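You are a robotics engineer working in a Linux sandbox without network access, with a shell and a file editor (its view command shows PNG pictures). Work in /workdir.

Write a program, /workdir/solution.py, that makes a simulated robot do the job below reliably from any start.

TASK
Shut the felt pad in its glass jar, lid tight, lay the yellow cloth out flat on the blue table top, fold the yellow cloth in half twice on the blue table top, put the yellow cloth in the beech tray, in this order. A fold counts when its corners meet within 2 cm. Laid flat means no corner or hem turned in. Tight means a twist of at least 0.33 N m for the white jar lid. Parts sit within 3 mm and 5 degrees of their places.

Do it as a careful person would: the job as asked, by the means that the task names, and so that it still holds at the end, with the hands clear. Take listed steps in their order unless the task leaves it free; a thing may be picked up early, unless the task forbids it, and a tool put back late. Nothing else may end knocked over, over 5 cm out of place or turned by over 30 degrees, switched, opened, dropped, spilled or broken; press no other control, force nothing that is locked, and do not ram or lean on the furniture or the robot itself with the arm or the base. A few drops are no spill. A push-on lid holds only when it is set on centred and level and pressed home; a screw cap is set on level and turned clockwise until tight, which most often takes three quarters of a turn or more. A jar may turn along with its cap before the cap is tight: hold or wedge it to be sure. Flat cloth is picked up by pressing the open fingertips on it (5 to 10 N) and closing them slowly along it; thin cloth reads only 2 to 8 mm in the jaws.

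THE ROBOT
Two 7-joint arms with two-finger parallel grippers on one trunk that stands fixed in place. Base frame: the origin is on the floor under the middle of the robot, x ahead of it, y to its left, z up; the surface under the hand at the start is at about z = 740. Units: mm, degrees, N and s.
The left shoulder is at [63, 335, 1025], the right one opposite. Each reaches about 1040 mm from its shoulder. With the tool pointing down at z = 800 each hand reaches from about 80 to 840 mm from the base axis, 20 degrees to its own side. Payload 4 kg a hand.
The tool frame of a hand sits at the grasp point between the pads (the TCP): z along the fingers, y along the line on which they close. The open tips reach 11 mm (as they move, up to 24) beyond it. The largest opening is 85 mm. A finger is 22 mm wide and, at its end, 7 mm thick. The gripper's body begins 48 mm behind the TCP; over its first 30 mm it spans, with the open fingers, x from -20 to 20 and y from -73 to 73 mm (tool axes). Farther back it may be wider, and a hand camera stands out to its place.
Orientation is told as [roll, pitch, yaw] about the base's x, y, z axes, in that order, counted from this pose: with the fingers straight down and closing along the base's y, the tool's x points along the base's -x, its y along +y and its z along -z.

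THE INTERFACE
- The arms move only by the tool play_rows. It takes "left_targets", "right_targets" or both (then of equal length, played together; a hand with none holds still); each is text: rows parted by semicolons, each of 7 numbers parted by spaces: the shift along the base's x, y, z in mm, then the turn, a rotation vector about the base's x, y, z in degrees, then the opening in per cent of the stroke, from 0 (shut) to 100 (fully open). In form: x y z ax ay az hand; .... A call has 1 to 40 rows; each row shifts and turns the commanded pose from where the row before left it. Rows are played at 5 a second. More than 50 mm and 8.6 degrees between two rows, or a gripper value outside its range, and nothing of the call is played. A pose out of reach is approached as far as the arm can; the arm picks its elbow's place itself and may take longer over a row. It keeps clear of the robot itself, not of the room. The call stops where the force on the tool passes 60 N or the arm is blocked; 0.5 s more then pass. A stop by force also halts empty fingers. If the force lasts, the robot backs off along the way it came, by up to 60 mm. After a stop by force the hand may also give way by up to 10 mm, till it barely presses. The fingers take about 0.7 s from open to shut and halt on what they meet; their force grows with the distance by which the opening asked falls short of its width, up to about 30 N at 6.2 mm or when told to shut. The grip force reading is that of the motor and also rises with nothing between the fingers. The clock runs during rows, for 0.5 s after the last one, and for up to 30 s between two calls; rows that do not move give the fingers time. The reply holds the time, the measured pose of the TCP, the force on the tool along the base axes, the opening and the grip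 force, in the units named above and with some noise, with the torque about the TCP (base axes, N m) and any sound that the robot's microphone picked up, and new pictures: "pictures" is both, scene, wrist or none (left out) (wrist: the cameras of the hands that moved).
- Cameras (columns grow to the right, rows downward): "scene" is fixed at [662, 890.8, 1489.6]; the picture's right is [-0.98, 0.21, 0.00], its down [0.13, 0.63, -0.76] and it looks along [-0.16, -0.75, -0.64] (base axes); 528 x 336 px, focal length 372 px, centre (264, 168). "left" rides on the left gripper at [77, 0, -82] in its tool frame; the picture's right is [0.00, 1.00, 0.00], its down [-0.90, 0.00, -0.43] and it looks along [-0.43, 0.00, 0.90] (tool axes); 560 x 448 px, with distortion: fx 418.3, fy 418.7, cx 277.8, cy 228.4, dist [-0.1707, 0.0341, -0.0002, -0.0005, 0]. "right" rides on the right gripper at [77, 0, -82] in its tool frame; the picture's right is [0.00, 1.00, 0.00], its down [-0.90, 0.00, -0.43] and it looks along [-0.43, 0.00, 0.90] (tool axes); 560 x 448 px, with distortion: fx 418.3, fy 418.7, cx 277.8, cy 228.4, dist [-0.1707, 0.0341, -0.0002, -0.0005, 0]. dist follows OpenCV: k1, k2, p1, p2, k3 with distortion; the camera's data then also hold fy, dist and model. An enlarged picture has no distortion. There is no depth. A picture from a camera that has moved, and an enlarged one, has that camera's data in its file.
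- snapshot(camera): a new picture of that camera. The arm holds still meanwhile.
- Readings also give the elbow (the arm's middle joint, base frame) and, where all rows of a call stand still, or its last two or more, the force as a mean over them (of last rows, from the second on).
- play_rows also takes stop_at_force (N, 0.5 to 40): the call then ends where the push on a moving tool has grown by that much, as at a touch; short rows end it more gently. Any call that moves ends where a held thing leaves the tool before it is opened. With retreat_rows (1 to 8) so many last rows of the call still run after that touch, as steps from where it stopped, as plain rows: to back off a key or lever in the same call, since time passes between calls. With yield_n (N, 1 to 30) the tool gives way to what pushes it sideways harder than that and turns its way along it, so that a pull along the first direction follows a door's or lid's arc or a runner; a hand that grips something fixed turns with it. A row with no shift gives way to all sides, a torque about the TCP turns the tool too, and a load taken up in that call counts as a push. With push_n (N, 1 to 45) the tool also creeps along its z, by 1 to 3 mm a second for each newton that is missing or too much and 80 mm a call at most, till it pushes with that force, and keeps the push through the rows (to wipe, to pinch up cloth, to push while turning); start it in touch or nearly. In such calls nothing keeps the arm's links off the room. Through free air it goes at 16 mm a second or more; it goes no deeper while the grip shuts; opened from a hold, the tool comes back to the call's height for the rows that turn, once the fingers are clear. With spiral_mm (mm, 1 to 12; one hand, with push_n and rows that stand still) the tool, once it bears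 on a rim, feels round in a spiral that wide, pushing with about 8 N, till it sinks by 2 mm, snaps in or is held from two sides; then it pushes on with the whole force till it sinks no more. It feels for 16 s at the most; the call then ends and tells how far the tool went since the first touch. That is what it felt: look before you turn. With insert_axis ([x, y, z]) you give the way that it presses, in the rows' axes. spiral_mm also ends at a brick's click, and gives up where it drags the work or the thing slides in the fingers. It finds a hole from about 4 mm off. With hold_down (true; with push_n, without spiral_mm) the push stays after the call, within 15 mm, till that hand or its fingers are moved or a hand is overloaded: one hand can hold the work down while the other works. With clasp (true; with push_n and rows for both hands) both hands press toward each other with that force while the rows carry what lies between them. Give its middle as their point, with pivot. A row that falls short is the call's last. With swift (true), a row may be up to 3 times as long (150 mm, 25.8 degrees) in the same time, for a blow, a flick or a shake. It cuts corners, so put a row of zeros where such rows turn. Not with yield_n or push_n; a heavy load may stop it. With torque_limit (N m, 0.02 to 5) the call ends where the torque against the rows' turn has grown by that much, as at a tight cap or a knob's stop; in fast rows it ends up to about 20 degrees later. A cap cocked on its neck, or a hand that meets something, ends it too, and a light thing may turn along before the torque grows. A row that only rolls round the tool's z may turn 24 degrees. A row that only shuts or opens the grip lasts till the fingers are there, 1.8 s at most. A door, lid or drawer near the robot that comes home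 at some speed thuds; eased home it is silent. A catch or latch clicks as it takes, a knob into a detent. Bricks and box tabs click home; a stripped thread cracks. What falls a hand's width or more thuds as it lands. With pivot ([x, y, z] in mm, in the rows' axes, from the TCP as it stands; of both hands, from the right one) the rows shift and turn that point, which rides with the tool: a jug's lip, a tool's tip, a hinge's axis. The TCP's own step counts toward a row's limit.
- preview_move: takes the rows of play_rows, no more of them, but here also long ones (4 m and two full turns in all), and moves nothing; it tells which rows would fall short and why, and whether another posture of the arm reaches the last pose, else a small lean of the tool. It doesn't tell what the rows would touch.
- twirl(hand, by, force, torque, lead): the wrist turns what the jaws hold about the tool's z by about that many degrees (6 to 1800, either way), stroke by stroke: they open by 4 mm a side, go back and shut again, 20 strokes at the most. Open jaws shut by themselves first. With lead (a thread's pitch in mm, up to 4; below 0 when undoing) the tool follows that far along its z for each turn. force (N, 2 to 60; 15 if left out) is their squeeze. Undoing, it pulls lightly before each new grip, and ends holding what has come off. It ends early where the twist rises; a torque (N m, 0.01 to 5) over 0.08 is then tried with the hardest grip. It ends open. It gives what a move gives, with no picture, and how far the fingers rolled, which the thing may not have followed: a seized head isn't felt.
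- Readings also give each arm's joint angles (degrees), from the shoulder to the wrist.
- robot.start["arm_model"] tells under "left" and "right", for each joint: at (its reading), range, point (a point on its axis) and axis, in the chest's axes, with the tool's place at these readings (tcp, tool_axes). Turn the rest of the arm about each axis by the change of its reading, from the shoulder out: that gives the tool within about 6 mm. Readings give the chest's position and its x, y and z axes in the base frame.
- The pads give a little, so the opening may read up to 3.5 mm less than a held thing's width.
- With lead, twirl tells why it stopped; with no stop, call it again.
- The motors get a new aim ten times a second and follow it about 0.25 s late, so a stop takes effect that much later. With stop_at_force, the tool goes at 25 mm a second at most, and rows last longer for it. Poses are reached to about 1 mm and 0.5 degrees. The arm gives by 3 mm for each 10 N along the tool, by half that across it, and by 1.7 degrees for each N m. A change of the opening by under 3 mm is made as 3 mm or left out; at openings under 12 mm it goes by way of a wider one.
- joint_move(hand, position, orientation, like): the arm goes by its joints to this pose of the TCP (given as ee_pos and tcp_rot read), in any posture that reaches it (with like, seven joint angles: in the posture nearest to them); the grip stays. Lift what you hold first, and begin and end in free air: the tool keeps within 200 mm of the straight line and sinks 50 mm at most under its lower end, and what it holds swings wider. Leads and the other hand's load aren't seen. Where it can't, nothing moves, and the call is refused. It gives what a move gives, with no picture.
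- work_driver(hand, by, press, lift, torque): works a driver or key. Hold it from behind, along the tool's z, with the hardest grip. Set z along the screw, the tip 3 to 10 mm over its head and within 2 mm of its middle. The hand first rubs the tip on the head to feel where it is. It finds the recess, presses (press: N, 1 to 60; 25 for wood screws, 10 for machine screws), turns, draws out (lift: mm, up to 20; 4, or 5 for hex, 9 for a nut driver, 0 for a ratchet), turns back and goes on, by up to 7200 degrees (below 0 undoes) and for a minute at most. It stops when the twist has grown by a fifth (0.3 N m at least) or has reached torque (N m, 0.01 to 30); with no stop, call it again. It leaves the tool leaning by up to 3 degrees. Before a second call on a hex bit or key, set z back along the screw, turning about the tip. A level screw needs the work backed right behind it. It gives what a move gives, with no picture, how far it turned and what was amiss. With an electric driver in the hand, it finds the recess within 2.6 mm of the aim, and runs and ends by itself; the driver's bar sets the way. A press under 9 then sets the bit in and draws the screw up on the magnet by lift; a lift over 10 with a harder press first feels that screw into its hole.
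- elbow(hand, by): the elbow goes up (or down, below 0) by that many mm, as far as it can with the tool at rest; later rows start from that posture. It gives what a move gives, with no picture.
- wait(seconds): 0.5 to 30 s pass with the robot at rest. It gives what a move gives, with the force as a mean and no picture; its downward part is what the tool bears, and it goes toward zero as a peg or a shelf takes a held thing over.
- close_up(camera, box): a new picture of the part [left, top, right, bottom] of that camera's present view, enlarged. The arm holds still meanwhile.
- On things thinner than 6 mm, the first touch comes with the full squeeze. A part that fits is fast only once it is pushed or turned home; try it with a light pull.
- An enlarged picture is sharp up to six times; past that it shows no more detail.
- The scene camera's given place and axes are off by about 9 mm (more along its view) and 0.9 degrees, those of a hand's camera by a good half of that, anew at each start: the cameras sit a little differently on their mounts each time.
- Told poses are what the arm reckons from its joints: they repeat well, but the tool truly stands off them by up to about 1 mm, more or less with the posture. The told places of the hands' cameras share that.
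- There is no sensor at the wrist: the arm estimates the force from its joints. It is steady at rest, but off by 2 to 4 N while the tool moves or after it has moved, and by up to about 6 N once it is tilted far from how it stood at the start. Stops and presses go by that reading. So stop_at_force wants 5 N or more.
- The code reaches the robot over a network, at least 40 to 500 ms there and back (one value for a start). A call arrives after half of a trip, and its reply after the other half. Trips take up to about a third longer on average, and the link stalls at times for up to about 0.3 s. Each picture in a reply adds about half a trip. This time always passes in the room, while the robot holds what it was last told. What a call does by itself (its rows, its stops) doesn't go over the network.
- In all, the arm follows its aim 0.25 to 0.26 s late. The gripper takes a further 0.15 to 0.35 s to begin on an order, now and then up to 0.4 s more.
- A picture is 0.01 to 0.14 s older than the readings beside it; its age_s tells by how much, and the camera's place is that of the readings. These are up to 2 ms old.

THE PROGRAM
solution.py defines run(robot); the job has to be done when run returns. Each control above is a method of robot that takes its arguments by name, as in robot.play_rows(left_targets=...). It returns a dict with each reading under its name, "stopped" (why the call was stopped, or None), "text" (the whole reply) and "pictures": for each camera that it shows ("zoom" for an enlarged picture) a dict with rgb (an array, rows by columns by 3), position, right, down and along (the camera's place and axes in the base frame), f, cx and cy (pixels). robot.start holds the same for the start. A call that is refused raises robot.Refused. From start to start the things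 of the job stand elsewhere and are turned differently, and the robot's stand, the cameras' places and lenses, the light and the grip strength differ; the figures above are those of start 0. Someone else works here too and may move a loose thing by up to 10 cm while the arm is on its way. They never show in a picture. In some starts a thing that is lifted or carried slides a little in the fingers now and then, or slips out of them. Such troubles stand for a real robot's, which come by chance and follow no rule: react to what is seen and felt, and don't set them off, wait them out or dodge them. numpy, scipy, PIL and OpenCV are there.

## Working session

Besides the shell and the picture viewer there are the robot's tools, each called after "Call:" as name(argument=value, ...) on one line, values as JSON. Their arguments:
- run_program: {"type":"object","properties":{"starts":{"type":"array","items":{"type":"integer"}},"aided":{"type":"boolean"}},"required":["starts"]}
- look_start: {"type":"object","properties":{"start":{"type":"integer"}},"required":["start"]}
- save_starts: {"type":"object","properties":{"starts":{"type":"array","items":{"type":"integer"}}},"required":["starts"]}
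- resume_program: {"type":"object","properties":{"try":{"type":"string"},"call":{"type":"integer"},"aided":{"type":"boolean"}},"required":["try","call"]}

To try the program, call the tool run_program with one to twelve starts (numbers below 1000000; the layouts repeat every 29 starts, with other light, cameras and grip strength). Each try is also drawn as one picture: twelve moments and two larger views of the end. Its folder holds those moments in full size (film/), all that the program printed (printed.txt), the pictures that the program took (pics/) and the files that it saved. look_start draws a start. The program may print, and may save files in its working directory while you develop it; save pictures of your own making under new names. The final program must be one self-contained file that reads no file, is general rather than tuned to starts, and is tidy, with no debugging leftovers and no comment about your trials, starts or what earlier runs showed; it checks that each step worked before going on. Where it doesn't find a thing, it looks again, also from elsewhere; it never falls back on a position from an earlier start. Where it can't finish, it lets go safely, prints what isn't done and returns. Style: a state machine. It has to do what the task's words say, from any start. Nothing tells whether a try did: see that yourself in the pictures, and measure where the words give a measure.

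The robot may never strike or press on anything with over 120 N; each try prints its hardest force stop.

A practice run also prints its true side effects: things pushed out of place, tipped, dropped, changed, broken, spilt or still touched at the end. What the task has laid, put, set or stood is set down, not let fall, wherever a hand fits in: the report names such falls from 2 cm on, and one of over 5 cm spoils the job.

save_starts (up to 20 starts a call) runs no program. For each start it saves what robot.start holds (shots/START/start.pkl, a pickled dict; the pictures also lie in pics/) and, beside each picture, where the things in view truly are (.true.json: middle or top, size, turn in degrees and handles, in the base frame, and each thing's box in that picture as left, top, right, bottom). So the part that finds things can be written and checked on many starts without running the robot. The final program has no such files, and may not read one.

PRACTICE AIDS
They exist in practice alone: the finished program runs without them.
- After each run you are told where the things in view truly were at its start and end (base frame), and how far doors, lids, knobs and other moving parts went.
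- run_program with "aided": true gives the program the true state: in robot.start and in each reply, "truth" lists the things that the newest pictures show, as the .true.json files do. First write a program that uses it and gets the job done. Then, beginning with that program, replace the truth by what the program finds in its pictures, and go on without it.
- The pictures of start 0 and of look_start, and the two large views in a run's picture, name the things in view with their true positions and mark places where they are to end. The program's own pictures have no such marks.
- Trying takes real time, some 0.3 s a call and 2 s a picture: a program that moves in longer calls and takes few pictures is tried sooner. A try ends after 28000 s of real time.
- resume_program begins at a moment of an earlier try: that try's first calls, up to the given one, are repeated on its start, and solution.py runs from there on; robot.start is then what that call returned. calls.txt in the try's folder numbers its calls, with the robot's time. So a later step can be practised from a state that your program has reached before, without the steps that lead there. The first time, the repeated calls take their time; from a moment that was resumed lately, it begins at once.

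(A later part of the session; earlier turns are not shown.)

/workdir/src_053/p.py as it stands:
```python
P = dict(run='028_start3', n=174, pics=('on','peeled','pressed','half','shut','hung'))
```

```bash
cd /workdir && ls && wc -l src/*.py && cat src/g_cloth.py
```

```text
__pycache__
exp.py
lib0.py
lib1.py
out
pics
runs
shots
solution.py
src
src_021
src_025
src_028
src_043
src_045
src_048
src_053
start0
tools
   415 src/a_base.py
   143 src/b_view.py
   115 src/c_shape.py
   362 src/d_plan.py
   139 src/dev.py
   196 src/e_cell.py
   105 src/exp1.py
    37 src/exp10.py
    62 src/exp11.py
    45 src/exp12.py
    19 src/exp13.py
    32 src/exp14.py
    41 src/exp15.py
    98 src/exp2.py
    32 src/exp3.py
     6 src/exp4.py
    10 src/exp5.py
    19 src/exp6.py
    16 src/exp7.py
    24 src/exp8.py
    27 src/exp9.py
    32 src/explib.py
    55 src/explib4.py
   277 src/f_jar.py
   347 src/g_cloth.py
   154 src/h_job.py
     1 src/p.py
  2809 total


# ---------------------------------------------------------------- the cloth

INSET, RISE, WIDE, BOTH, LEAN = 11.0, 10.0, 56.0, True, 15.0
PEEKAT = lambda cloth, tag: None
VARIANT = dict(corner=dict(outer=14.0), lay=dict(glide=45.0, short=16.0, smooth=12.0, ahead=6.0, pitch=36.0),
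               fold1=dict(pitch=-48.0), fold2=dict(pitch=-48.0, graze=8.0, drags=(180.0, 140.0, 100.0)))
REGRIP = 4.0


def is_flat(outline):
    """Whether the outline is that of the whole cloth, with no corner or hem turned in."""
    corners = outline.corners()
    rim = [xy for k in range(4) for xy in np.linspace(corners[k - 1], corners[k], 9)]
    return bool(outline.whole and outline.share > 0.99 and np.abs(sides_of(corners) - np.tile(CLOTH, 2) - 1.5).max() < 10.0
                and min(outline.depth(xy) for xy in rim) > -7.0)


def fold_miss(outline, long, short):
    """Roughly by how much the corners of a folded cloth miss each other, told by how much larger its outline is than
    `long` by `short`, where `short` is the halved side."""
    sides = sides_of(outline.corners())
    return min(max(np.hypot(2.0 * max(0.0, sides[k + 1] - short), max(0.0, sides[[k, k - 2]].max() - long)),
                   np.hypot(2.0 * max(0.0, sides[k - 1] - short), 0.0), long - sides[[k, k - 2]].min(),
                   short - sides[[k + 1, k - 1]].min()) for k in (0, 1))


def dog_ears(outline):
    """The corners that are turned in, of a cloth that lies almost flat."""
    corners = outline.corners()
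    ways = [unit(unit(corners[k - 1] - corners[k]) + unit(corners[k - 3] - corners[k])) for k in range(4)]
    return [Corner(xy, left_of(inward), inward, inset=0.0, exact=True) for xy, inward in zip(corners, ways)
            if outline.share > 0.9 and outline.depth(xy) < -5.5]


def edge_corner(outline, index, sense, chord):
    along = unit(outline.way(index, sense) + chord)
    return Corner(outline.points[index], along, sense * left_of(along))


def tip_corner(outline, index):
    inward = turned(outline.way(index, 1), outline.angle(index) / 2)
    return Corner(outline.points[index], turned(inward, 45.0), turned(inward, -45.0), 45.0)


def spreading_choices(outline, table, trail):
    """Pairs of places to take a crumpled cloth by, with their worth and whether the cloth is slack between them.
    Best are the two ends of a whole edge, next a square corner and a point far along its edge, last any two tips.
    What trailed in the last lay hung free, so its corners are true ones, and single."""
    points, count = outline.points, len(outline.points)
    tips = [i for i in outline.tips() if table.margin(points[i]) > 0.0]
    square = {i: np.exp(-((outline.angle(i) - 90.0) / 22.0) ** 2) for i in tips}
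    fresh = {i: np.clip(1.0 - ((points[i] - points) @ trail).max() / 220.0, 0.0, 1.0) if trail is not None else 0.0 for i in tips}
    for i, j in itertools.permutations(tips, 2):
        chord, arc = points[j] - points[i], outline.stretch(i, 1, 0.0, 2.0 * ((j - i) % count))
        bow = np.abs((arc - points[i]) @ left_of(unit(chord))).max()
        if CLOTH[1] - 55.0 < norm(chord) < CLOTH[0] + 14.0 and bow < 45.0:
            worth = 2.4 + square[i] + square[j] + 0.7 * (fresh[i] + fresh[j]) - np.abs(CLOTH - 5.0 - norm(chord)).min() / 60.0 - bow / 50.0
            yield worth, [edge_corner(outline, i, 1, unit(chord)), edge_corner(outline, j, -1, -unit(chord))], False
    for i, sense in itertools.product(tips, (1, -1)):
        end = (i + sense * int(outline.straight(i, sense) / 2)) % count
        length = norm(points[end] - points[i])
        flap = np.radians(np.clip(2.0 * outline.angle(end) - 180.0, 1.0, 90.0))
        length = min(length, CLOTH[1]) - 15.0 - max(0.0, min((CLOTH.mean() - length) * np.cos(flap), HEM / np.tan(flap)))
        if length > 150.0 and outline.share < 0.8:
            far = (i + sense * int(length / 2)) % count
            chord = unit(points[far] - points[i])
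            yield (square[i] * (0.8 + 1.5 * length / CLOTH[0] + fresh[i]),
                   [edge_corner(outline, i, sense, chord), edge_corner(outline, far, -sense, -chord)], False)
    for i, j in itertools.combinations(tips, 2):
        apart = norm(points[i] - points[j])
        if 175.0 < apart < 400.0:
            worth = 0.3 + 0.3 * (square[i] + square[j]) + 0.4 * (square[i] * fresh[i] + square[j] * fresh[j])
            yield worth, [tip_corner(outline, i), tip_corner(outline, j)], True


class ClothWork:
    """Pinches the cloth up, lets it hang, and lays it down again: flat, folded, or in the tray."""

    def __init__(self, cell):
        self.cell, self.arms = cell, cell.arms
        self.chance = np.random.default_rng(1)
        self.trail = None
        self.shares = []
        self.size = self.crease = None
        self.expected = None

    def zone(self):
        """The free part of the top, between the jar at its left end and the tray."""
        cell, top = self.cell, self.cell.top
        left = max([-top.half[0] + 30.0] + [top.local(xy)[0] + 68.0 for disc, xy in cell.places.items() if disc is SHUT_JAR])
        right = top.local(cell.tray.corners)[:, 0].min() - 12.0
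        left = min(left, right - 425.0)
        return Patch(top.point((left + right) / 2, 0.0), top.u, np.array([(right - left) / 2, top.half[1] - 22.0]))

    def look(self, level=TOP + 2.0):
        cell = self.cell
        near = next(xy for xy in (self.expected, cell.outline and cell.outline.middle, self.zone().centre) if xy is not None)
        self.expected = None
        return cell.look_at_cloth(near, level)

    def rehearse(self, route):
        """Whether the robot itself finds that the hands can go from rest along this route, and back."""
        cell, top = self.cell, self.cell.top
        cell.retire()
        return self.arms.can_play({side: top.way(side, self.arms.pose(side), first.raised(70.0), PINCH)
                                   + [Step(poses[side]) for poses in route] + top.way(side, route[-1][side], top.rest(side))[:2]
                                   for side, first in route[0].items()})

    def pick(self, plans):
        """The first of the plans that passes its rehearsal, or None."""
        return next((plan for plan in itertools.islice(plans, 8)
                     if self.rehearse([plan.carry.holds, *plan.lift, *plan.run])), None)

    def plan(self, outline, corners, lay):
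        return self.pick(plans_to_lay(self.cell.table(), self.zone(), outline, corners, lay))

    def set_on(self, poses, gap):
        """Takes the hands to just above these poses on the cloth."""
        if not self.cell.travel({side: pose.raised(70.0) for side, pose in poses.items()}, gap):
            raise Trouble("the hands can't get to the cloth")
        self.arms.go({side: [Step(pose.raised(12.0), speed=150.0)] for side, pose in poses.items()}, tolerance=12.0)

    def press(self, holds):
        """Presses the open fingertips down on the cloth."""
        arms = self.arms
        free = {side: arms.force(side)[2] for side in holds}
        for rows in (9, 4, 4):
            arms.play({side: [Step(rows=rows)] for side in holds}, push_n=8.0, insert_axis=DOWN)
            if all(arms.force(side)[2] > min(6.5, free[side] + 5.5) for side in holds):
                break

    def gather(self, holds):
        """Presses the open fingertips on the cloth and closes them along it."""
        arms = self.arms
        self.press(holds)
        PEEKAT(self, 'pressed')
        arms.play({side: [Step(hold.gathered(arms.pose(side), 14.0), 14.0, rows=6, ramp=True), Step(rows=2)]
                   for side, hold in holds.items()}, push_n=8.0, insert_axis=DOWN)
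        PEEKAT(self, 'half')
        arms.play({side: [Step(gap=0.0), Step(arms.pose(side).raised(5.0), rows=3), Step(rows=2)] for side in holds})
        self.squeeze(holds)
        PEEKAT(self, 'shut')

    def pinch(self, holds):
        """Takes hold of the cloth. Of two loose layers the fingers get only the upper one at first, but they crease both;
        so that ridge is raised a little and taken again, deeper."""
        arms = self.arms
        self.set_on(holds, PINCH)
        self.gather(holds)
        if any(hold.loose for hold in holds.values()):
            again = {side: hold for side, hold in holds.items() if hold.loose or BOTH}
            arms.play({side: [Step(arms.pose(side).raised(RISE), speed=50.0), Step(rows=1)] for side in holds})
            PEEKAT(self, 'raised')
            arms.play({side: [Step(gap=WIDE, rows=4, ramp=True), Step(hold.raised(10.0), speed=50.0)] for side, hold in again.items()})
            self.gather(again)
        if not self.holds_all(holds):
            self.release({side: -hold.closing for side, hold in holds.items()})
            raise Trouble("the fingers caught no cloth")

    def squeeze(self, sides):
        """The fingers halt on bunched cloth, which then gives way; they are eased and shut again till they are firm."""
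        arms = self.arms
        for _ in range(3):
            slack = [side for side in sides if arms.grip(side) < 17.0]
            if slack:
                arms.play({side: [Step(gap=max(REGRIP, arms.gap(side) + 1.0)), Step(gap=0.0), Step(arms.pose(side).raised(1.5), rows=2)] for side in slack})

    def holds_all(self, holds):
        return all(self.arms.gap(side) > 1.2 for side in holds)

    def follow(self, route, speed, pictures="none"):
        """Goes along a route with the cloth; a hand that loses it on the way goes on all the same."""
        ways = {side: [Step(poses[side], speed=speed) for poses in route] for side in route[0]}
        if pictures != "none":
            ways = {side: way + [Step(rows=3)] for side, way in ways.items()}
        for _ in range(3):
            stopped = self.arms.play(ways, pictures=pictures)
            if not stopped:
                return
            if "left the tool" not in stopped:
                break
            side = next(iter(ways))
            gaps = [norm(step.pose.p - self.arms.pose(side).p) for step in ways[side] if step.pose]
            ways = {side: way[int(np.argmin(gaps)):] for side, way in ways.items()}
        raise Trouble(stopped)

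    def release(self, outward, opening=PINCH, strokes=()):
        """Opens the fingers on the top with the inner one still, so that the outer one strokes the hem out."""
        arms = self.arms
        arms.play({side: [Step(rows=4)] for side in outward}, push_n=4.0, insert_axis=DOWN)
        shrunk = tip_length(0.0) - tip_length(opening)
        arms.play({side: [Step(arms.pose(side).shifted(at(way * opening / 2, 0.0) + shrunk * arms.pose(side).axes[:, 2]),
                               opening, rows=6, ramp=True), Step(rows=2)] for side, way in outward.items()},
                  push_n=4.0, insert_axis=DOWN)
        PEEKAT(self, 'opened')
        for stroke in strokes:
            arms.play({side: [Step(arms.pose(side).shifted(at(shift, 0.0)), speed=30.0), Step(rows=1)] for side, shift in stroke.items()},
                      push_n=6.0, insert_axis=DOWN)
        arms.play({side: [Step(arms.pose(side).raised(70.0), speed=150.0)] for side in outward})

    def slip_off(self, sides):
        """Opens leaning fingers a little, the lower one staying where it is, and draws them back off the fold."""
        ways = {}
        for side in sides:
            pose = self.arms.pose(side)
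            opened = pose.shifted(pose.axes[:, 1] * np.sign(pose.axes[2, 1]) * 10.0)
            clear = opened.shifted(-40.0 * pose.axes[:, 2])
            ways[side] = [Step(opened, 24.0, rows=4, ramp=True), Step(rows=2), Step(clear, speed=50.0), Step(clear.raised(50.0))]
        self.arms.play(ways)
        PEEKAT(self, 'opened')

    def stretch(self, plan):
        """Moves the hands apart till the cloth is taut between them; returns the way down for that span."""
        carry, lay, arms = plan.carry, plan.lay, self.arms
        height = TOP + lay.tail + 70.0
        wide = replace(carry, spread=lay.span / carry.span)
        out = np.diff([carry.points(plan.hub)["left"], wide.points(plan.hub)["left"]], axis=0)[0]
        leans = wide.poses(wide.points(plan.hub), height)
        self.follow([{side: leans[side].shifted(at(out * k, 0.0)) for side, k in zip(SIDES, (-1, 1))}], 200.0)
        arms.play({side: [Step(leans[side], speed=20.0)] for side in SIDES}, stop_at_force=5.0)
        tips = [arms.pose(side).p + arms.pose(side).axes @ carry.holds[side].tip for side in SIDES]
        carry.spread = (norm(tips[0] - tips[1]) - 4.0) / carry.span
        runs = (carry.run(replace(plan.lane, start=plan.lane.start + shift, edge=plan.lane.edge + shift), lay)
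                for shift in np.outer([0.0, 1.0, -1.0], unit(out) * (lay.span - carry.span * carry.spread) / 2))
        run = next(filter(None, runs), None)
        if run is None:
            raise Trouble("the cloth can't be laid at this span")
        return run

    def lay_down(self, plan):
        """Takes the cloth up and lays it out along the plan's lane."""
        carry, lane = plan.carry, plan.lane
        self.pinch(carry.holds)
        self.follow(plan.lift, 220.0)
        run = self.stretch(plan) if plan.lay.span > carry.span > 0.0 else plan.run
        self.follow(run[:1], 180.0)
        self.arms.call("wait", seconds=0.8)
        PEEKAT(self, 'hung')
        if plan.lay.graze:
            self.follow(run[1:3], 100.0)
            PEEKAT(self, 'grazed')
        self.follow(run[3 if plan.lay.graze else 1:4], 160.0)
        PEEKAT(self, 'glide')
        self.follow(run[4:], 60.0)
        PEEKAT(self, 'landed')
        middle = np.mean([pose.p[:2] for pose in run[-1].values()], axis=0)
        across = left_of(lane.way)
        strokes = [{side: lane.way * plan.lay.ahead + across * np.sign(across @ (pose.p[:2] - middle)) * plan.lay.smooth
                    for side, pose in run[-1].items()}] if plan.lay.smooth else []
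        if plan.lay.pitch < 0.0:
            self.slip_off(carry.holds)
        else:
            self.release({side: -turned(hold.closing, carry.turn) if hold.gather else lane.way for side, hold in carry.holds.items()},
                         PINCH, strokes)
        self.trail, self.expected = lane.way, lane.edge + lane.way * plan.lay.length / 2

    def sweep(self, corners, outline):
        """Opens the fingers on the cloth at each of the corners, so that the outer one strokes a dog-ear out."""
        for corner in corners:
            for holds in sorted(pinches(self.cell.table(), [corner], outline, 1.0), key=cost_of):
                (side, hold), = holds.items()
                shut = hold.gathered(hold, 0.0)
                if self.rehearse([{side: shut}, {side: hold.shifted(at(-10.0 * hold.closing, 0.0))}]):
                    self.set_on({side: shut}, 0.0)
                    self.press(holds)
                    self.release({side: -hold.closing}, 70.0)
                    break

    def spread_out(self, outline):
        """One round of opening the cloth up. After rounds that gained nothing, it is shaken up by one tip."""
        table, zone, plans = self.cell.table(), self.zone(), []
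        self.shares.append(outline.share)
        near_misses = sum(share > 0.85 for share in self.shares)
        stuck = near_misses > 8 or len(self.shares) > 3 and max(self.shares[-3:]) < min(self.shares[-4] + 0.04, 0.8)
        whim = 2.5 if near_misses > 3 and outline.share > 0.85 else 0.3
        choices = [(worth + self.chance.uniform(0.0, whim if worth > 2.6 else 0.3), corners, slack)
                   for worth, corners, slack in spreading_choices(outline, table, self.trail)]
        for worth, corners, slack in sorted([] if stuck else choices, key=lambda choice: -choice[0])[:14]:
            if plans and (len(plans) > 2 or worth < max(plan[0] for plan in plans)):
                break
            apart = norm(corners[0].point - corners[1].point)
            whole = apart > CLOTH[1] - 28.0 and not slack
            length = CLOTH.sum() - min(CLOTH, key=lambda side: abs(side - apart)) if whole else CLOTH[0]
            if whole and outline.share > 0.7:
                corners = [replace(corner, **VARIANT["corner"]) for corner in corners]
            for span in (370.0, 290.0) if slack else (378.0, 0.0) if whole else (0.0,):
                lay = Lay(zone, length, min(max(apart, span) + 70.0 * (not whole), 390.0), corners[0].outer + (HEM - 7.0) * ray(corners[0].angle * whole)[0],
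                          span=span, fussy=0.3 if slack else 1.0, **(VARIANT["lay"] if whole else {}))
                plan = self.plan(outline, corners, lay)
                if plan:
                    plans.append((worth - plan.cost / 130.0, plan))
                    break
        if not plans:
            self.shares.clear()
            return self.drag(outline, self.chance.permutation(outline.tips()))
        self.lay_down(max(plans, key=lambda plan: plan[0])[1])

    def drag(self, outline, tips):
        """Lifts the cloth with one hand by the first of these tips that can be had, and lays it along the front."""
        table, zone = self.cell.table(), self.zone()
        front = Patch(zone.point(0.0, -50.0), zone.u, zone.half - [0.0, 50.0])
        for index in tips:
            corners = [tip_corner(outline, index)]
            plan = table.margin(corners[0].point) > -25.0 and self.plan(outline, corners, Lay(front, CLOTH[0], 200.0, fussy=0.2))
            if plan:
                return self.lay_down(plan)
        raise Trouble("no part of the cloth can be pinched")

    def shove(self, outline):
        """Takes the tip of the heap that lies nearest to the small things over to the heap's far side."""
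        cell = self.cell
        things = np.array(list(cell.places.values()))
        zone = self.zone()
        back = Patch(zone.point(zone.half[0] - 120.0, 60.0), zone.u, np.array([120.0, zone.half[1] - 60.0]))
        for index in sorted(outline.tips(), key=lambda i: cdist(outline.points[i:i + 1], things).min()):
            corners = [tip_corner(outline, index)]
            plan = self.plan(outline, corners, Lay(back, 200.0, 150.0, fussy=0.2))
            if plan:
                return self.lay_down(plan)
        raise Trouble("the cloth can't be got out of the way")

    def fold(self, outline, sides, crease, bias):
        """Lifts the cloth by both ends of its middle line, so that the halves hang evenly, and lays it down so.
        The lower half takes the longer way round the fingers, so it is given `bias` more. Tells whether there was a way."""
        plans = [plans_to_fold(self.cell.table(), self.zone(), self.cell.tray, outline, k, crease) for k in sides]
        plan = self.pick(heapq.merge(*plans))
        if plan is None:
            return False
        upper = at(turned(-plan.lane.way, -plan.carry.turn), 0.0)
        plan.carry.holds = {side: hold.shifted(upper * bias) for side, hold in plan.carry.holds.items()}
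        self.lay_down(plan)
        self.size, self.crease, self.trail = (plan.lay.width, plan.lay.length), plan.lane.way, None
        return True

    def tow(self, outline, tows_from):
        """Takes the folded cloth by its last crease and draws it along. Tells whether there was a way."""
        for holds, route, way in routes_to_tow(self.cell.table(), outline, self.crease, tows_from)[:6]:
            if self.rehearse([holds, *route]):
                self.pinch(holds)
                self.follow(route[:-1], 130.0)
                self.follow(route[-1:], 60.0)
                self.release(dict.fromkeys(holds, way), 34.0)
                self.crease, self.expected = way, next(iter(route[-1].values())).p[:2] - 55.0 * way
                return True
        return False
```

```bash
cd /workdir && cat src/h_job.py && cat src/dev.py && cat src/exp13.py && cat src/p.py
```

```text
# ---------------------------------------------------------------- the job

class Job:
    """The state machine. Each state does one step, checks it, and names the next state."""

    TRIES = {"begin": 3, "search": 8, "calibrate": 4, "stand_jar": 8, "free_things": 4, "pad": 8, "lid": 8, "tighten": 5,
             "park": 4, "flatten": 60, "second_fold": 8, "tug": 8, "stow": 6, "check": 8}

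    def __init__(self, robot):
        self.cell = Cell(robot)
        self.cloth = ClothWork(self.cell)
        self.jar = None
        self.calibrated = []
        self.swept = False
        self.tries = dict.fromkeys(self.TRIES, 0)
        self.to_do = ["the pad is not in the jar", "the lid is not tight", "the cloth has not lain flat",
                      "the cloth is not folded twice", "the cloth is not in the tray"]

    def run(self, state="begin"):
        while state and self.tries[state] < self.TRIES[state]:
            self.tries[state] += 1
            try:
                state = getattr(self, state)()
            except Trouble as trouble:
                print(f"{state}: {trouble}")
                self.make_safe()
                state = self.after_trouble(state)
        self.make_safe()
        print("Not done: " + "; ".join(self.to_do) if self.to_do else "The job is done.")

    def make_safe(self):
        try:
            self.cell.let_go()
        except Trouble as trouble:
            print(f"letting go: {trouble}")

    def after_trouble(self, state):
        if state in ("calibrate", "stand_jar", "free_things", "pad", "lid", "tighten", "park"):
            return "search"
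        return state

    def done(self, text):
        if text in self.to_do:
            self.to_do.remove(text)

    def begin(self):
        self.cell.find_top()
        for side in sorted(SIDES, key=lambda side: -abs(self.cell.top.rest(side).heading)):
            self.cell.arms.swing(side, self.cell.top.rest(side))
        self.cell.find_top()
        return "search"

    def search(self):
        cell = self.cell
        shut = SHUT_JAR in cell.places
        if not cell.search((SHUT_JAR,) if shut else (JAR, PAD, LID)):
            if not cell.tray or not cell.outline or not cell.places:
                raise Trouble("not all the things show")
            return "free_things"
        self.jar = self.jar or JarWork(cell)
        if shut:
            return "tighten" if "the lid is not tight" in self.to_do else "park"
        return "calibrate" if not self.calibrated else "stand_jar"

    def calibrate(self):
        side = OTHER[self.jar.hand] if self.calibrated else self.jar.hand
        self.cell.calibrate(side, known=bool(self.calibrated))
        self.calibrated.append(side)
        return "pad" if len(self.calibrated) == 2 else "stand_jar"

    def stand_jar(self):
        if not self.jar.stand_jar(JAR):
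            return "free_things"
        return "pad" if len(self.calibrated) == 2 else "calibrate"

    def free_things(self):
        outline = self.cloth.look()
        self.cloth.shove(outline)
        return "search"

    def pad(self):
        if not self.jar.pad_is_in():
            if not self.jar.fetch(PAD):
                return "free_things"
            self.jar.put_pad_in()
            return "pad"
        self.done("the pad is not in the jar")
        del self.cell.places[PAD]
        return "lid"

    def lid(self):
        if not self.jar.fetch(LID):
            return "free_things"
        self.jar.screw_lid_on()
        return "tighten"

    def tighten(self):
        if not self.jar.stand_jar(SHUT_JAR):
            return "free_things"
        if not self.jar.tighten(0.6 if self.tries["tighten"] < 3 else 0.48):
            return "tighten"
        self.done("the lid is not tight")
        return "park"

    def park(self):
        return "flatten" if self.jar.park() else "free_things"

    def flatten(self):
        outline = self.cloth.look()
        if is_flat(outline) and self.cell.top.margin(outline.points) > 0.0:
            self.done("the cloth has not lain flat")
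            if self.cloth.fold(outline, (0, 1), None, bias=3.0):
                return "second_fold"
        elif dog_ears(outline) and not self.swept:
            self.swept = True
            self.cloth.sweep(dog_ears(outline), outline)
            return "flatten"
        self.swept = False
        self.cloth.spread_out(outline)
        return "flatten"

    def second_fold(self):
        outline = self.cloth.look(TOP + 4.0)
        if fold_miss(outline, *self.cloth.size) > 40.0 or not self.cloth.fold(outline, (0,), self.cloth.crease, bias=5.0):
            return "flatten"
        return "tug"

    def tug(self):
        outline = self.cloth.look(TOP + 7.0)
        if fold_miss(outline, *self.cloth.size) > 40.0:
            return "flatten"
        self.cloth.tow(outline, tugs)
        return "stow"

    def stow(self):
        self.cell.look_at_tray()
        outline = self.cloth.look(TOP + 7.0)
        if fold_miss(outline, *self.cloth.size) > 40.0:
            return "flatten"
        return "check" if self.cloth.tow(outline, partial(tows, self.cell.top, self.cell.tray)) else "flatten"

    def check(self):
        outline = self.cloth.look(TRAY_FLOOR + 7.0)
        if self.cell.tray.margin(outline.points) < 2.0 or fold_miss(outline, *self.cloth.size) > 40.0:
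            return "flatten"
        self.done("the cloth is not folded twice")
        self.done("the cloth is not in the tray")
        return None


def run(robot):
    Job(robot).run()


# ================================================================ dev only
import os, time, json, pickle, sys, traceback
LOG = open('log.txt', 'w')
START = int(os.path.basename(os.getcwd()).split('start')[-1]) if 'start' in os.path.basename(os.getcwd()) else -1
np.set_printoptions(precision=1, suppress=True, linewidth=200)
def log(*a): print(*a, file=LOG, flush=True)
class Enough(BaseException): pass
class Spy:
    def __init__(s, robot):
        s._r = robot; s.start = robot.start; s.Refused = robot.Refused; s.n = 0; s.truth = {}; s.t0 = time.time(); s.clock = 0
        s._see(robot.start)
    def _see(s, r):
        for x in r.get('truth') or []: s.truth[x['name']] = x
    def __getattr__(s, name):
        def f(**k):
            s.n += 1
            who = '<'.join([fr.name for fr in traceback.extract_stack()[::-1] if fr.name not in ('f', 'w', 'call', 'play', 'go', 'can_play', '<genexpr>', '<listcomp>', '<dictcomp>')][:2])
            opt = {a: b for a, b in k.items() if not a.endswith('_targets') and (a, b) != ('pictures', 'none') and a != 'insert_axis'}
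            try: r = getattr(s._r, name)(**k)
            except s.Refused as e:
                log(f'[{s.n}] {name} {who} {opt} REFUSED {e}'); s.n -= 1; raise
            if name == 'preview_move':
                if 'fall short' in r['text']: log(f'[{s.n}] PREVIEW {who}', r['text'].replace('\n', ' | ').replace('hand would fall short', '').replace('; another posture of the arm reaches the last pose', '')[:230])
                return r
            s._see(r); s.clock = r.get('clock') or s.clock
            hands = [h for h in SIDES if h + '_targets' in k or k.get('hand') == h]
            n = max([k[h + '_targets'].count(';') + 1 for h in SIDES if h + '_targets' in k], default=0)
            o = f"[{s.n}] {r.get('clock')}s {name if name != 'play_rows' else str(n) + 'r'} {who} {opt if opt and name != 'joint_move' else ''}"
            if 'left_ee_pos' in r:
                for h in hands:
                    P = read_pose(r, h)
                    o += f" |{h[0]} {P.p} h{P.heading:.0f} l{P.lean.round().astype(int)} F{np.array(r[h+'_contact_force'])} Mz{r[h+'_moment'][2]} gap {r[h+'_finger_gap']}/{r[h+'_grasp_force']:.0f}"
            extra = [l for l in r['text'].split('\n') if l.strip() and not l.startswith(('left_', 'right_', 'clock', 'chest', 'taken')) and 'joints allow' not in l]
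            if extra and name not in ('snapshot', 'close_up'): o += '\n      ! ' + ' | '.join(extra)[:260]
            log(o)
            return r
        return f
SPY = None; REC = []; JOB = None
LIMIT = float(os.environ.get('LIMIT', 0)) or None
def tcloth():
    c = SPY.truth.get('yellow cloth')
    if not c: return None
    q = np.array(c['own_corners']); d = cdist(q, q)
    return f"open {c['lies_open']} top {c['top_z']} q {q.astype(int).tolist()} sides {[int(d[i, (i + 1) % 4]) for i in range(4)]} diag {int(d[0, 2])},{int(d[1, 3])}"
def tthing(n):
    t = SPY.truth.get(n)
    return t and f"{n[-3:]} {t['centre']} yaw {t['yaw']} tilt {t['tilt']}"
NAMES = {'jar': 'glass jar', 'pad': 'felt pad', 'lid': 'white jar lid', 'shut jar': 'white jar lid'}
def hook(owner, name, after=None, before=None):
    f = owner[name] if isinstance(owner, dict) else getattr(owner, name)
    def w(*a, **k):
        if before: before(*a, **k)
        r = f(*a, **k)
        if after: after(r, *a, **k)
        return r
    if isinstance(owner, dict): owner[name] = w
    else: setattr(owner, name, w)
def rec(kind, **k):
    REC.append(dict(kind=kind, n=SPY.n, clock=SPY.clock, truth=dict(SPY.truth), **k)); pickle.dump(REC, open('rec.pkl', 'wb'))
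def err(disc, xy):
    t = SPY.truth.get(NAMES[disc.name]); return t and (xy - np.array(t['centre'][:2]))
LAST = {}
def _view(r, cell, cam): LAST['view'] = dict(picture=r.picture, mount=cell.mounts[cam].copy(), cast=np.array(cell.casts[cam]), cam=cam)
def _look(o, cloth, *a):
    c = o.corners(); T = cloth.cell.top
    log(f'  LOOK share {o.share:.3f} whole {o.whole} flat {is_flat(o)} sides {sides_of(c).round()} miss {cloth.size and round(fold_miss(o, *cloth.size))} TRUE', tcloth())
    px = View(LAST['view']['picture'], LAST['view']['mount']).pixels(np.column_stack([o.points, np.full(len(o.points), TOP)]))
    box = np.clip([*px.min(0) - 25, *px.max(0) + 25], 0, [560, 448, 560, 448]).astype(int).tolist()
    zoom = SPY.close_up(camera=LAST['view']['cam'], box=box)['pictures']['zoom']
    rec('look', zoom=zoom, points=o.points, view=LAST['view'], top=(T.centre, T.u, T.half), trail=cloth.trail, size=cloth.size, crease=cloth.crease, tray=(cloth.cell.tray.centre, cloth.cell.tray.u))
def _pinch(cloth, p):
    T = cloth.cell.top; fold = not next(iter(p.carry.holds.values())).gather
    log('  PLAN', f"fold {fold} span {p.carry.span:.0f}->{p.lay.span} cost {p.cost:.0f} turn {p.carry.turn:.0f} way {wrap(bearing(p.lane.way)-bearing(T.u)):.0f} edge {T.local(p.lane.edge).astype(int)}",
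        ' '.join(f"{s[0]}{T.local(h.point).astype(int)} cl{wrap(bearing(h.closing)-bearing(T.u)):.0f} tilt{norm(h.lean):.0f}" for s, h in p.carry.holds.items()))
    rec('plan', holds={s: (h.point, h.closing) for s, h in p.carry.holds.items()}, edge=p.lane.edge, way=p.lane.way, fold=fold, span=p.lay.span, lay=(p.lay.glide, p.lay.back, p.lay.smooth), variant=VARIANT.get('name'), cost=p.cost, turn=p.carry.turn)
BASE = 0
def plain(x):
    import dataclasses
    if isinstance(x, Disc): return ('Disc', x.name)
    if dataclasses.is_dataclass(x): return ('DC', type(x).__name__, {f.name: plain(getattr(x, f.name)) for f in dataclasses.fields(x)})
    if isinstance(x, dict): return {plain(k): plain(v) for k, v in x.items()}
    return x
def fancy(x):
    if isinstance(x, tuple) and len(x) and isinstance(x[0], str) and x[0] == 'Disc': return {d.name: d for d in SHOWN}[x[1]]
    if isinstance(x, tuple) and len(x) and isinstance(x[0], str) and x[0] == 'DC': return globals()[x[1]](**fancy(x[2]))
    if isinstance(x, dict): return {fancy(k): fancy(v) for k, v in x.items()}
    return x
STATES = {}
def save_state(job, name):
    import copy
    own = lambda o, skip: {k: v for k, v in vars(o).items() if k not in skip}
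    STATES[SPY.n + BASE] = copy.deepcopy(plain(dict(state=name, cell=own(job.cell, ('arms',)), asked=job.cell.arms.asked, hand=job.jar and job.jar.hand,
                         cloth=own(job.cloth, ('cell', 'arms')), job=own(job, ('cell', 'cloth', 'jar')))))
    pickle.dump(STATES, open('states.pkl', 'wb'))
def load_state(robot, run, n):
    global BASE
    BASE = n; S = fancy(pickle.load(open(f'/workdir/runs/{run}/states.pkl', 'rb'))[n]); job = Job(robot)
    vars(job.cell).update(S['cell']); vars(job.cloth).update(S['cloth']); vars(job).update(S['job']); job.cell.arms.asked = S['asked']
    job.tries = dict.fromkeys(Job.TRIES, 0)
    if S['hand']: job.jar = JarWork(job.cell); job.jar.hand = S['hand']
    return job, S['state']
def _state(name):
    def before(job):
        log(f'STATE {name} n={SPY.n + BASE} t={SPY.clock} real={time.time() - SPY.t0:.0f}')
        save_state(job, name)
        if STOP(name, SPY.clock): raise Enough()
    return before
STOP = lambda name, clock: clock > 660
for _n in Job.TRIES:
    if hasattr(Job, _n): hook(Job, _n, before=_state(_n))
hook(Cell, 'view', _view)
hook(Cell, 'search', lambda r, c, discs: log('  SEARCH', r, 'top', c.top.centre, f'{bearing(c.top.u):.1f}', c.top.half, 'tray', c.tray and (c.tray.centre, round(bearing(c.tray.u))), (SPY.truth.get('beech tray') or {}).get('centre'), (SPY.truth.get('beech tray') or {}).get('yaw'), {d.name: err(d, xy) for d, xy in c.places.items()}))
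hook(globals(), 'find_disc', lambda r, v, d, t, near=None, within=130., least=1., tray=None: within < 30 and log(f'  DISC {d.name} within {within} score {r[1]:.2f} err', err(d, r[0])))
hook(Cell, 'spot', lambda r, c, d, *a: log(f'  SPOT {d.name} gone {r:.1f} err', err(d, c.places[d]), *[tthing(n) for n in ('glass jar', 'white jar lid') if d is SHUT_JAR]))
hook(Cell, 'calibrate', lambda r, c, side, known: log('  CAL', side, c.mounts[side][:3], np.array2string(c.mounts[side][3:], precision=2), 'err', err(JAR, c.places[JAR])))
hook(ClothWork, 'look', _look)
hook(ClothWork, 'lay_down', before=_pinch)
hook(globals(), 'routes_to_tow', lambda r, T, o, cr, f: log('  STOW', len(r), r and (list(r[0][0]), len(r[0][1]), 'turn', round(wrap(bearing(r[0][2]) - bearing(cr))))))
hook(ClothWork, 'sweep', before=lambda c, cs, o: (log('  SWEEP', len(cs), [round(o.depth(x.point)) for x in cs]), rec('sweep', at=[x.point for x in cs])))
hook(ClothWork, 'stretch', lambda r, c, p: log(f'  STRETCH {p.carry.span:.0f} -> {p.carry.span * p.carry.spread:.0f}'))
def _follow(r, c, route, speed, pictures='none'):
    if PEEK and (c.size or not c.arms.asked): SPY.snapshot(camera='scene'); log('     now', tcloth())
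PEEK = False
hook(ClothWork, 'follow', _follow)
_print = print
def print(*a, **k):
    _print(*a, **k)
    if 'file' not in k: _print('PRINT', *a, file=LOG, flush=True)
_run = run
def main(robot): _run(robot)
def run(robot):
    global SPY
    SPY = Spy(robot)
    try: main(SPY)
    except Enough: log('ENOUGH')
    except Exception: log(traceback.format_exc()); print('EXC')
    log('END', SPY.clock, f'real {time.time() - SPY.t0:.0f}')

STOP = lambda name, clock: name in ('flatten', 'stow') or name == 'tug' and not P.get('tug') and (JOB.cloth.look(TOP + 7.) and True)
KK = [0]
def PEEKAT(c, tag):
    A = c.arms
    if tag in P.get('pics', ()):
        ims = [SPY.snapshot(camera=s)['pictures'][s]['rgb'][:, :, ::-1] for s in SIDES]
        cv2.imwrite(f'my_{KK[0]:02d}_{tag}.png', np.vstack(ims)); KK[0] += 1
    else: SPY.snapshot(camera='scene')
    log('   now', tag, *[f"{s[0]} {A.gap(s)}/{A.grip(s):.0f}" for s in SIDES], tcloth())
def main(robot):
    global JOB
    JOB, state = load_state(robot, P['run'], P['n'])
    globals().update(P.get('set', {})); VARIANT.update(P.get('var', {}))
    JOB.run(state)
_pk = PEEKAT
def PEEKAT(c, tag):
    _pk(c, tag)
    if tag == P.get('until'): raise Enough()
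P = dict(run='028_start3', n=174, pics=('shut','raised','pressed','half','hung','landed'), set=dict())
```

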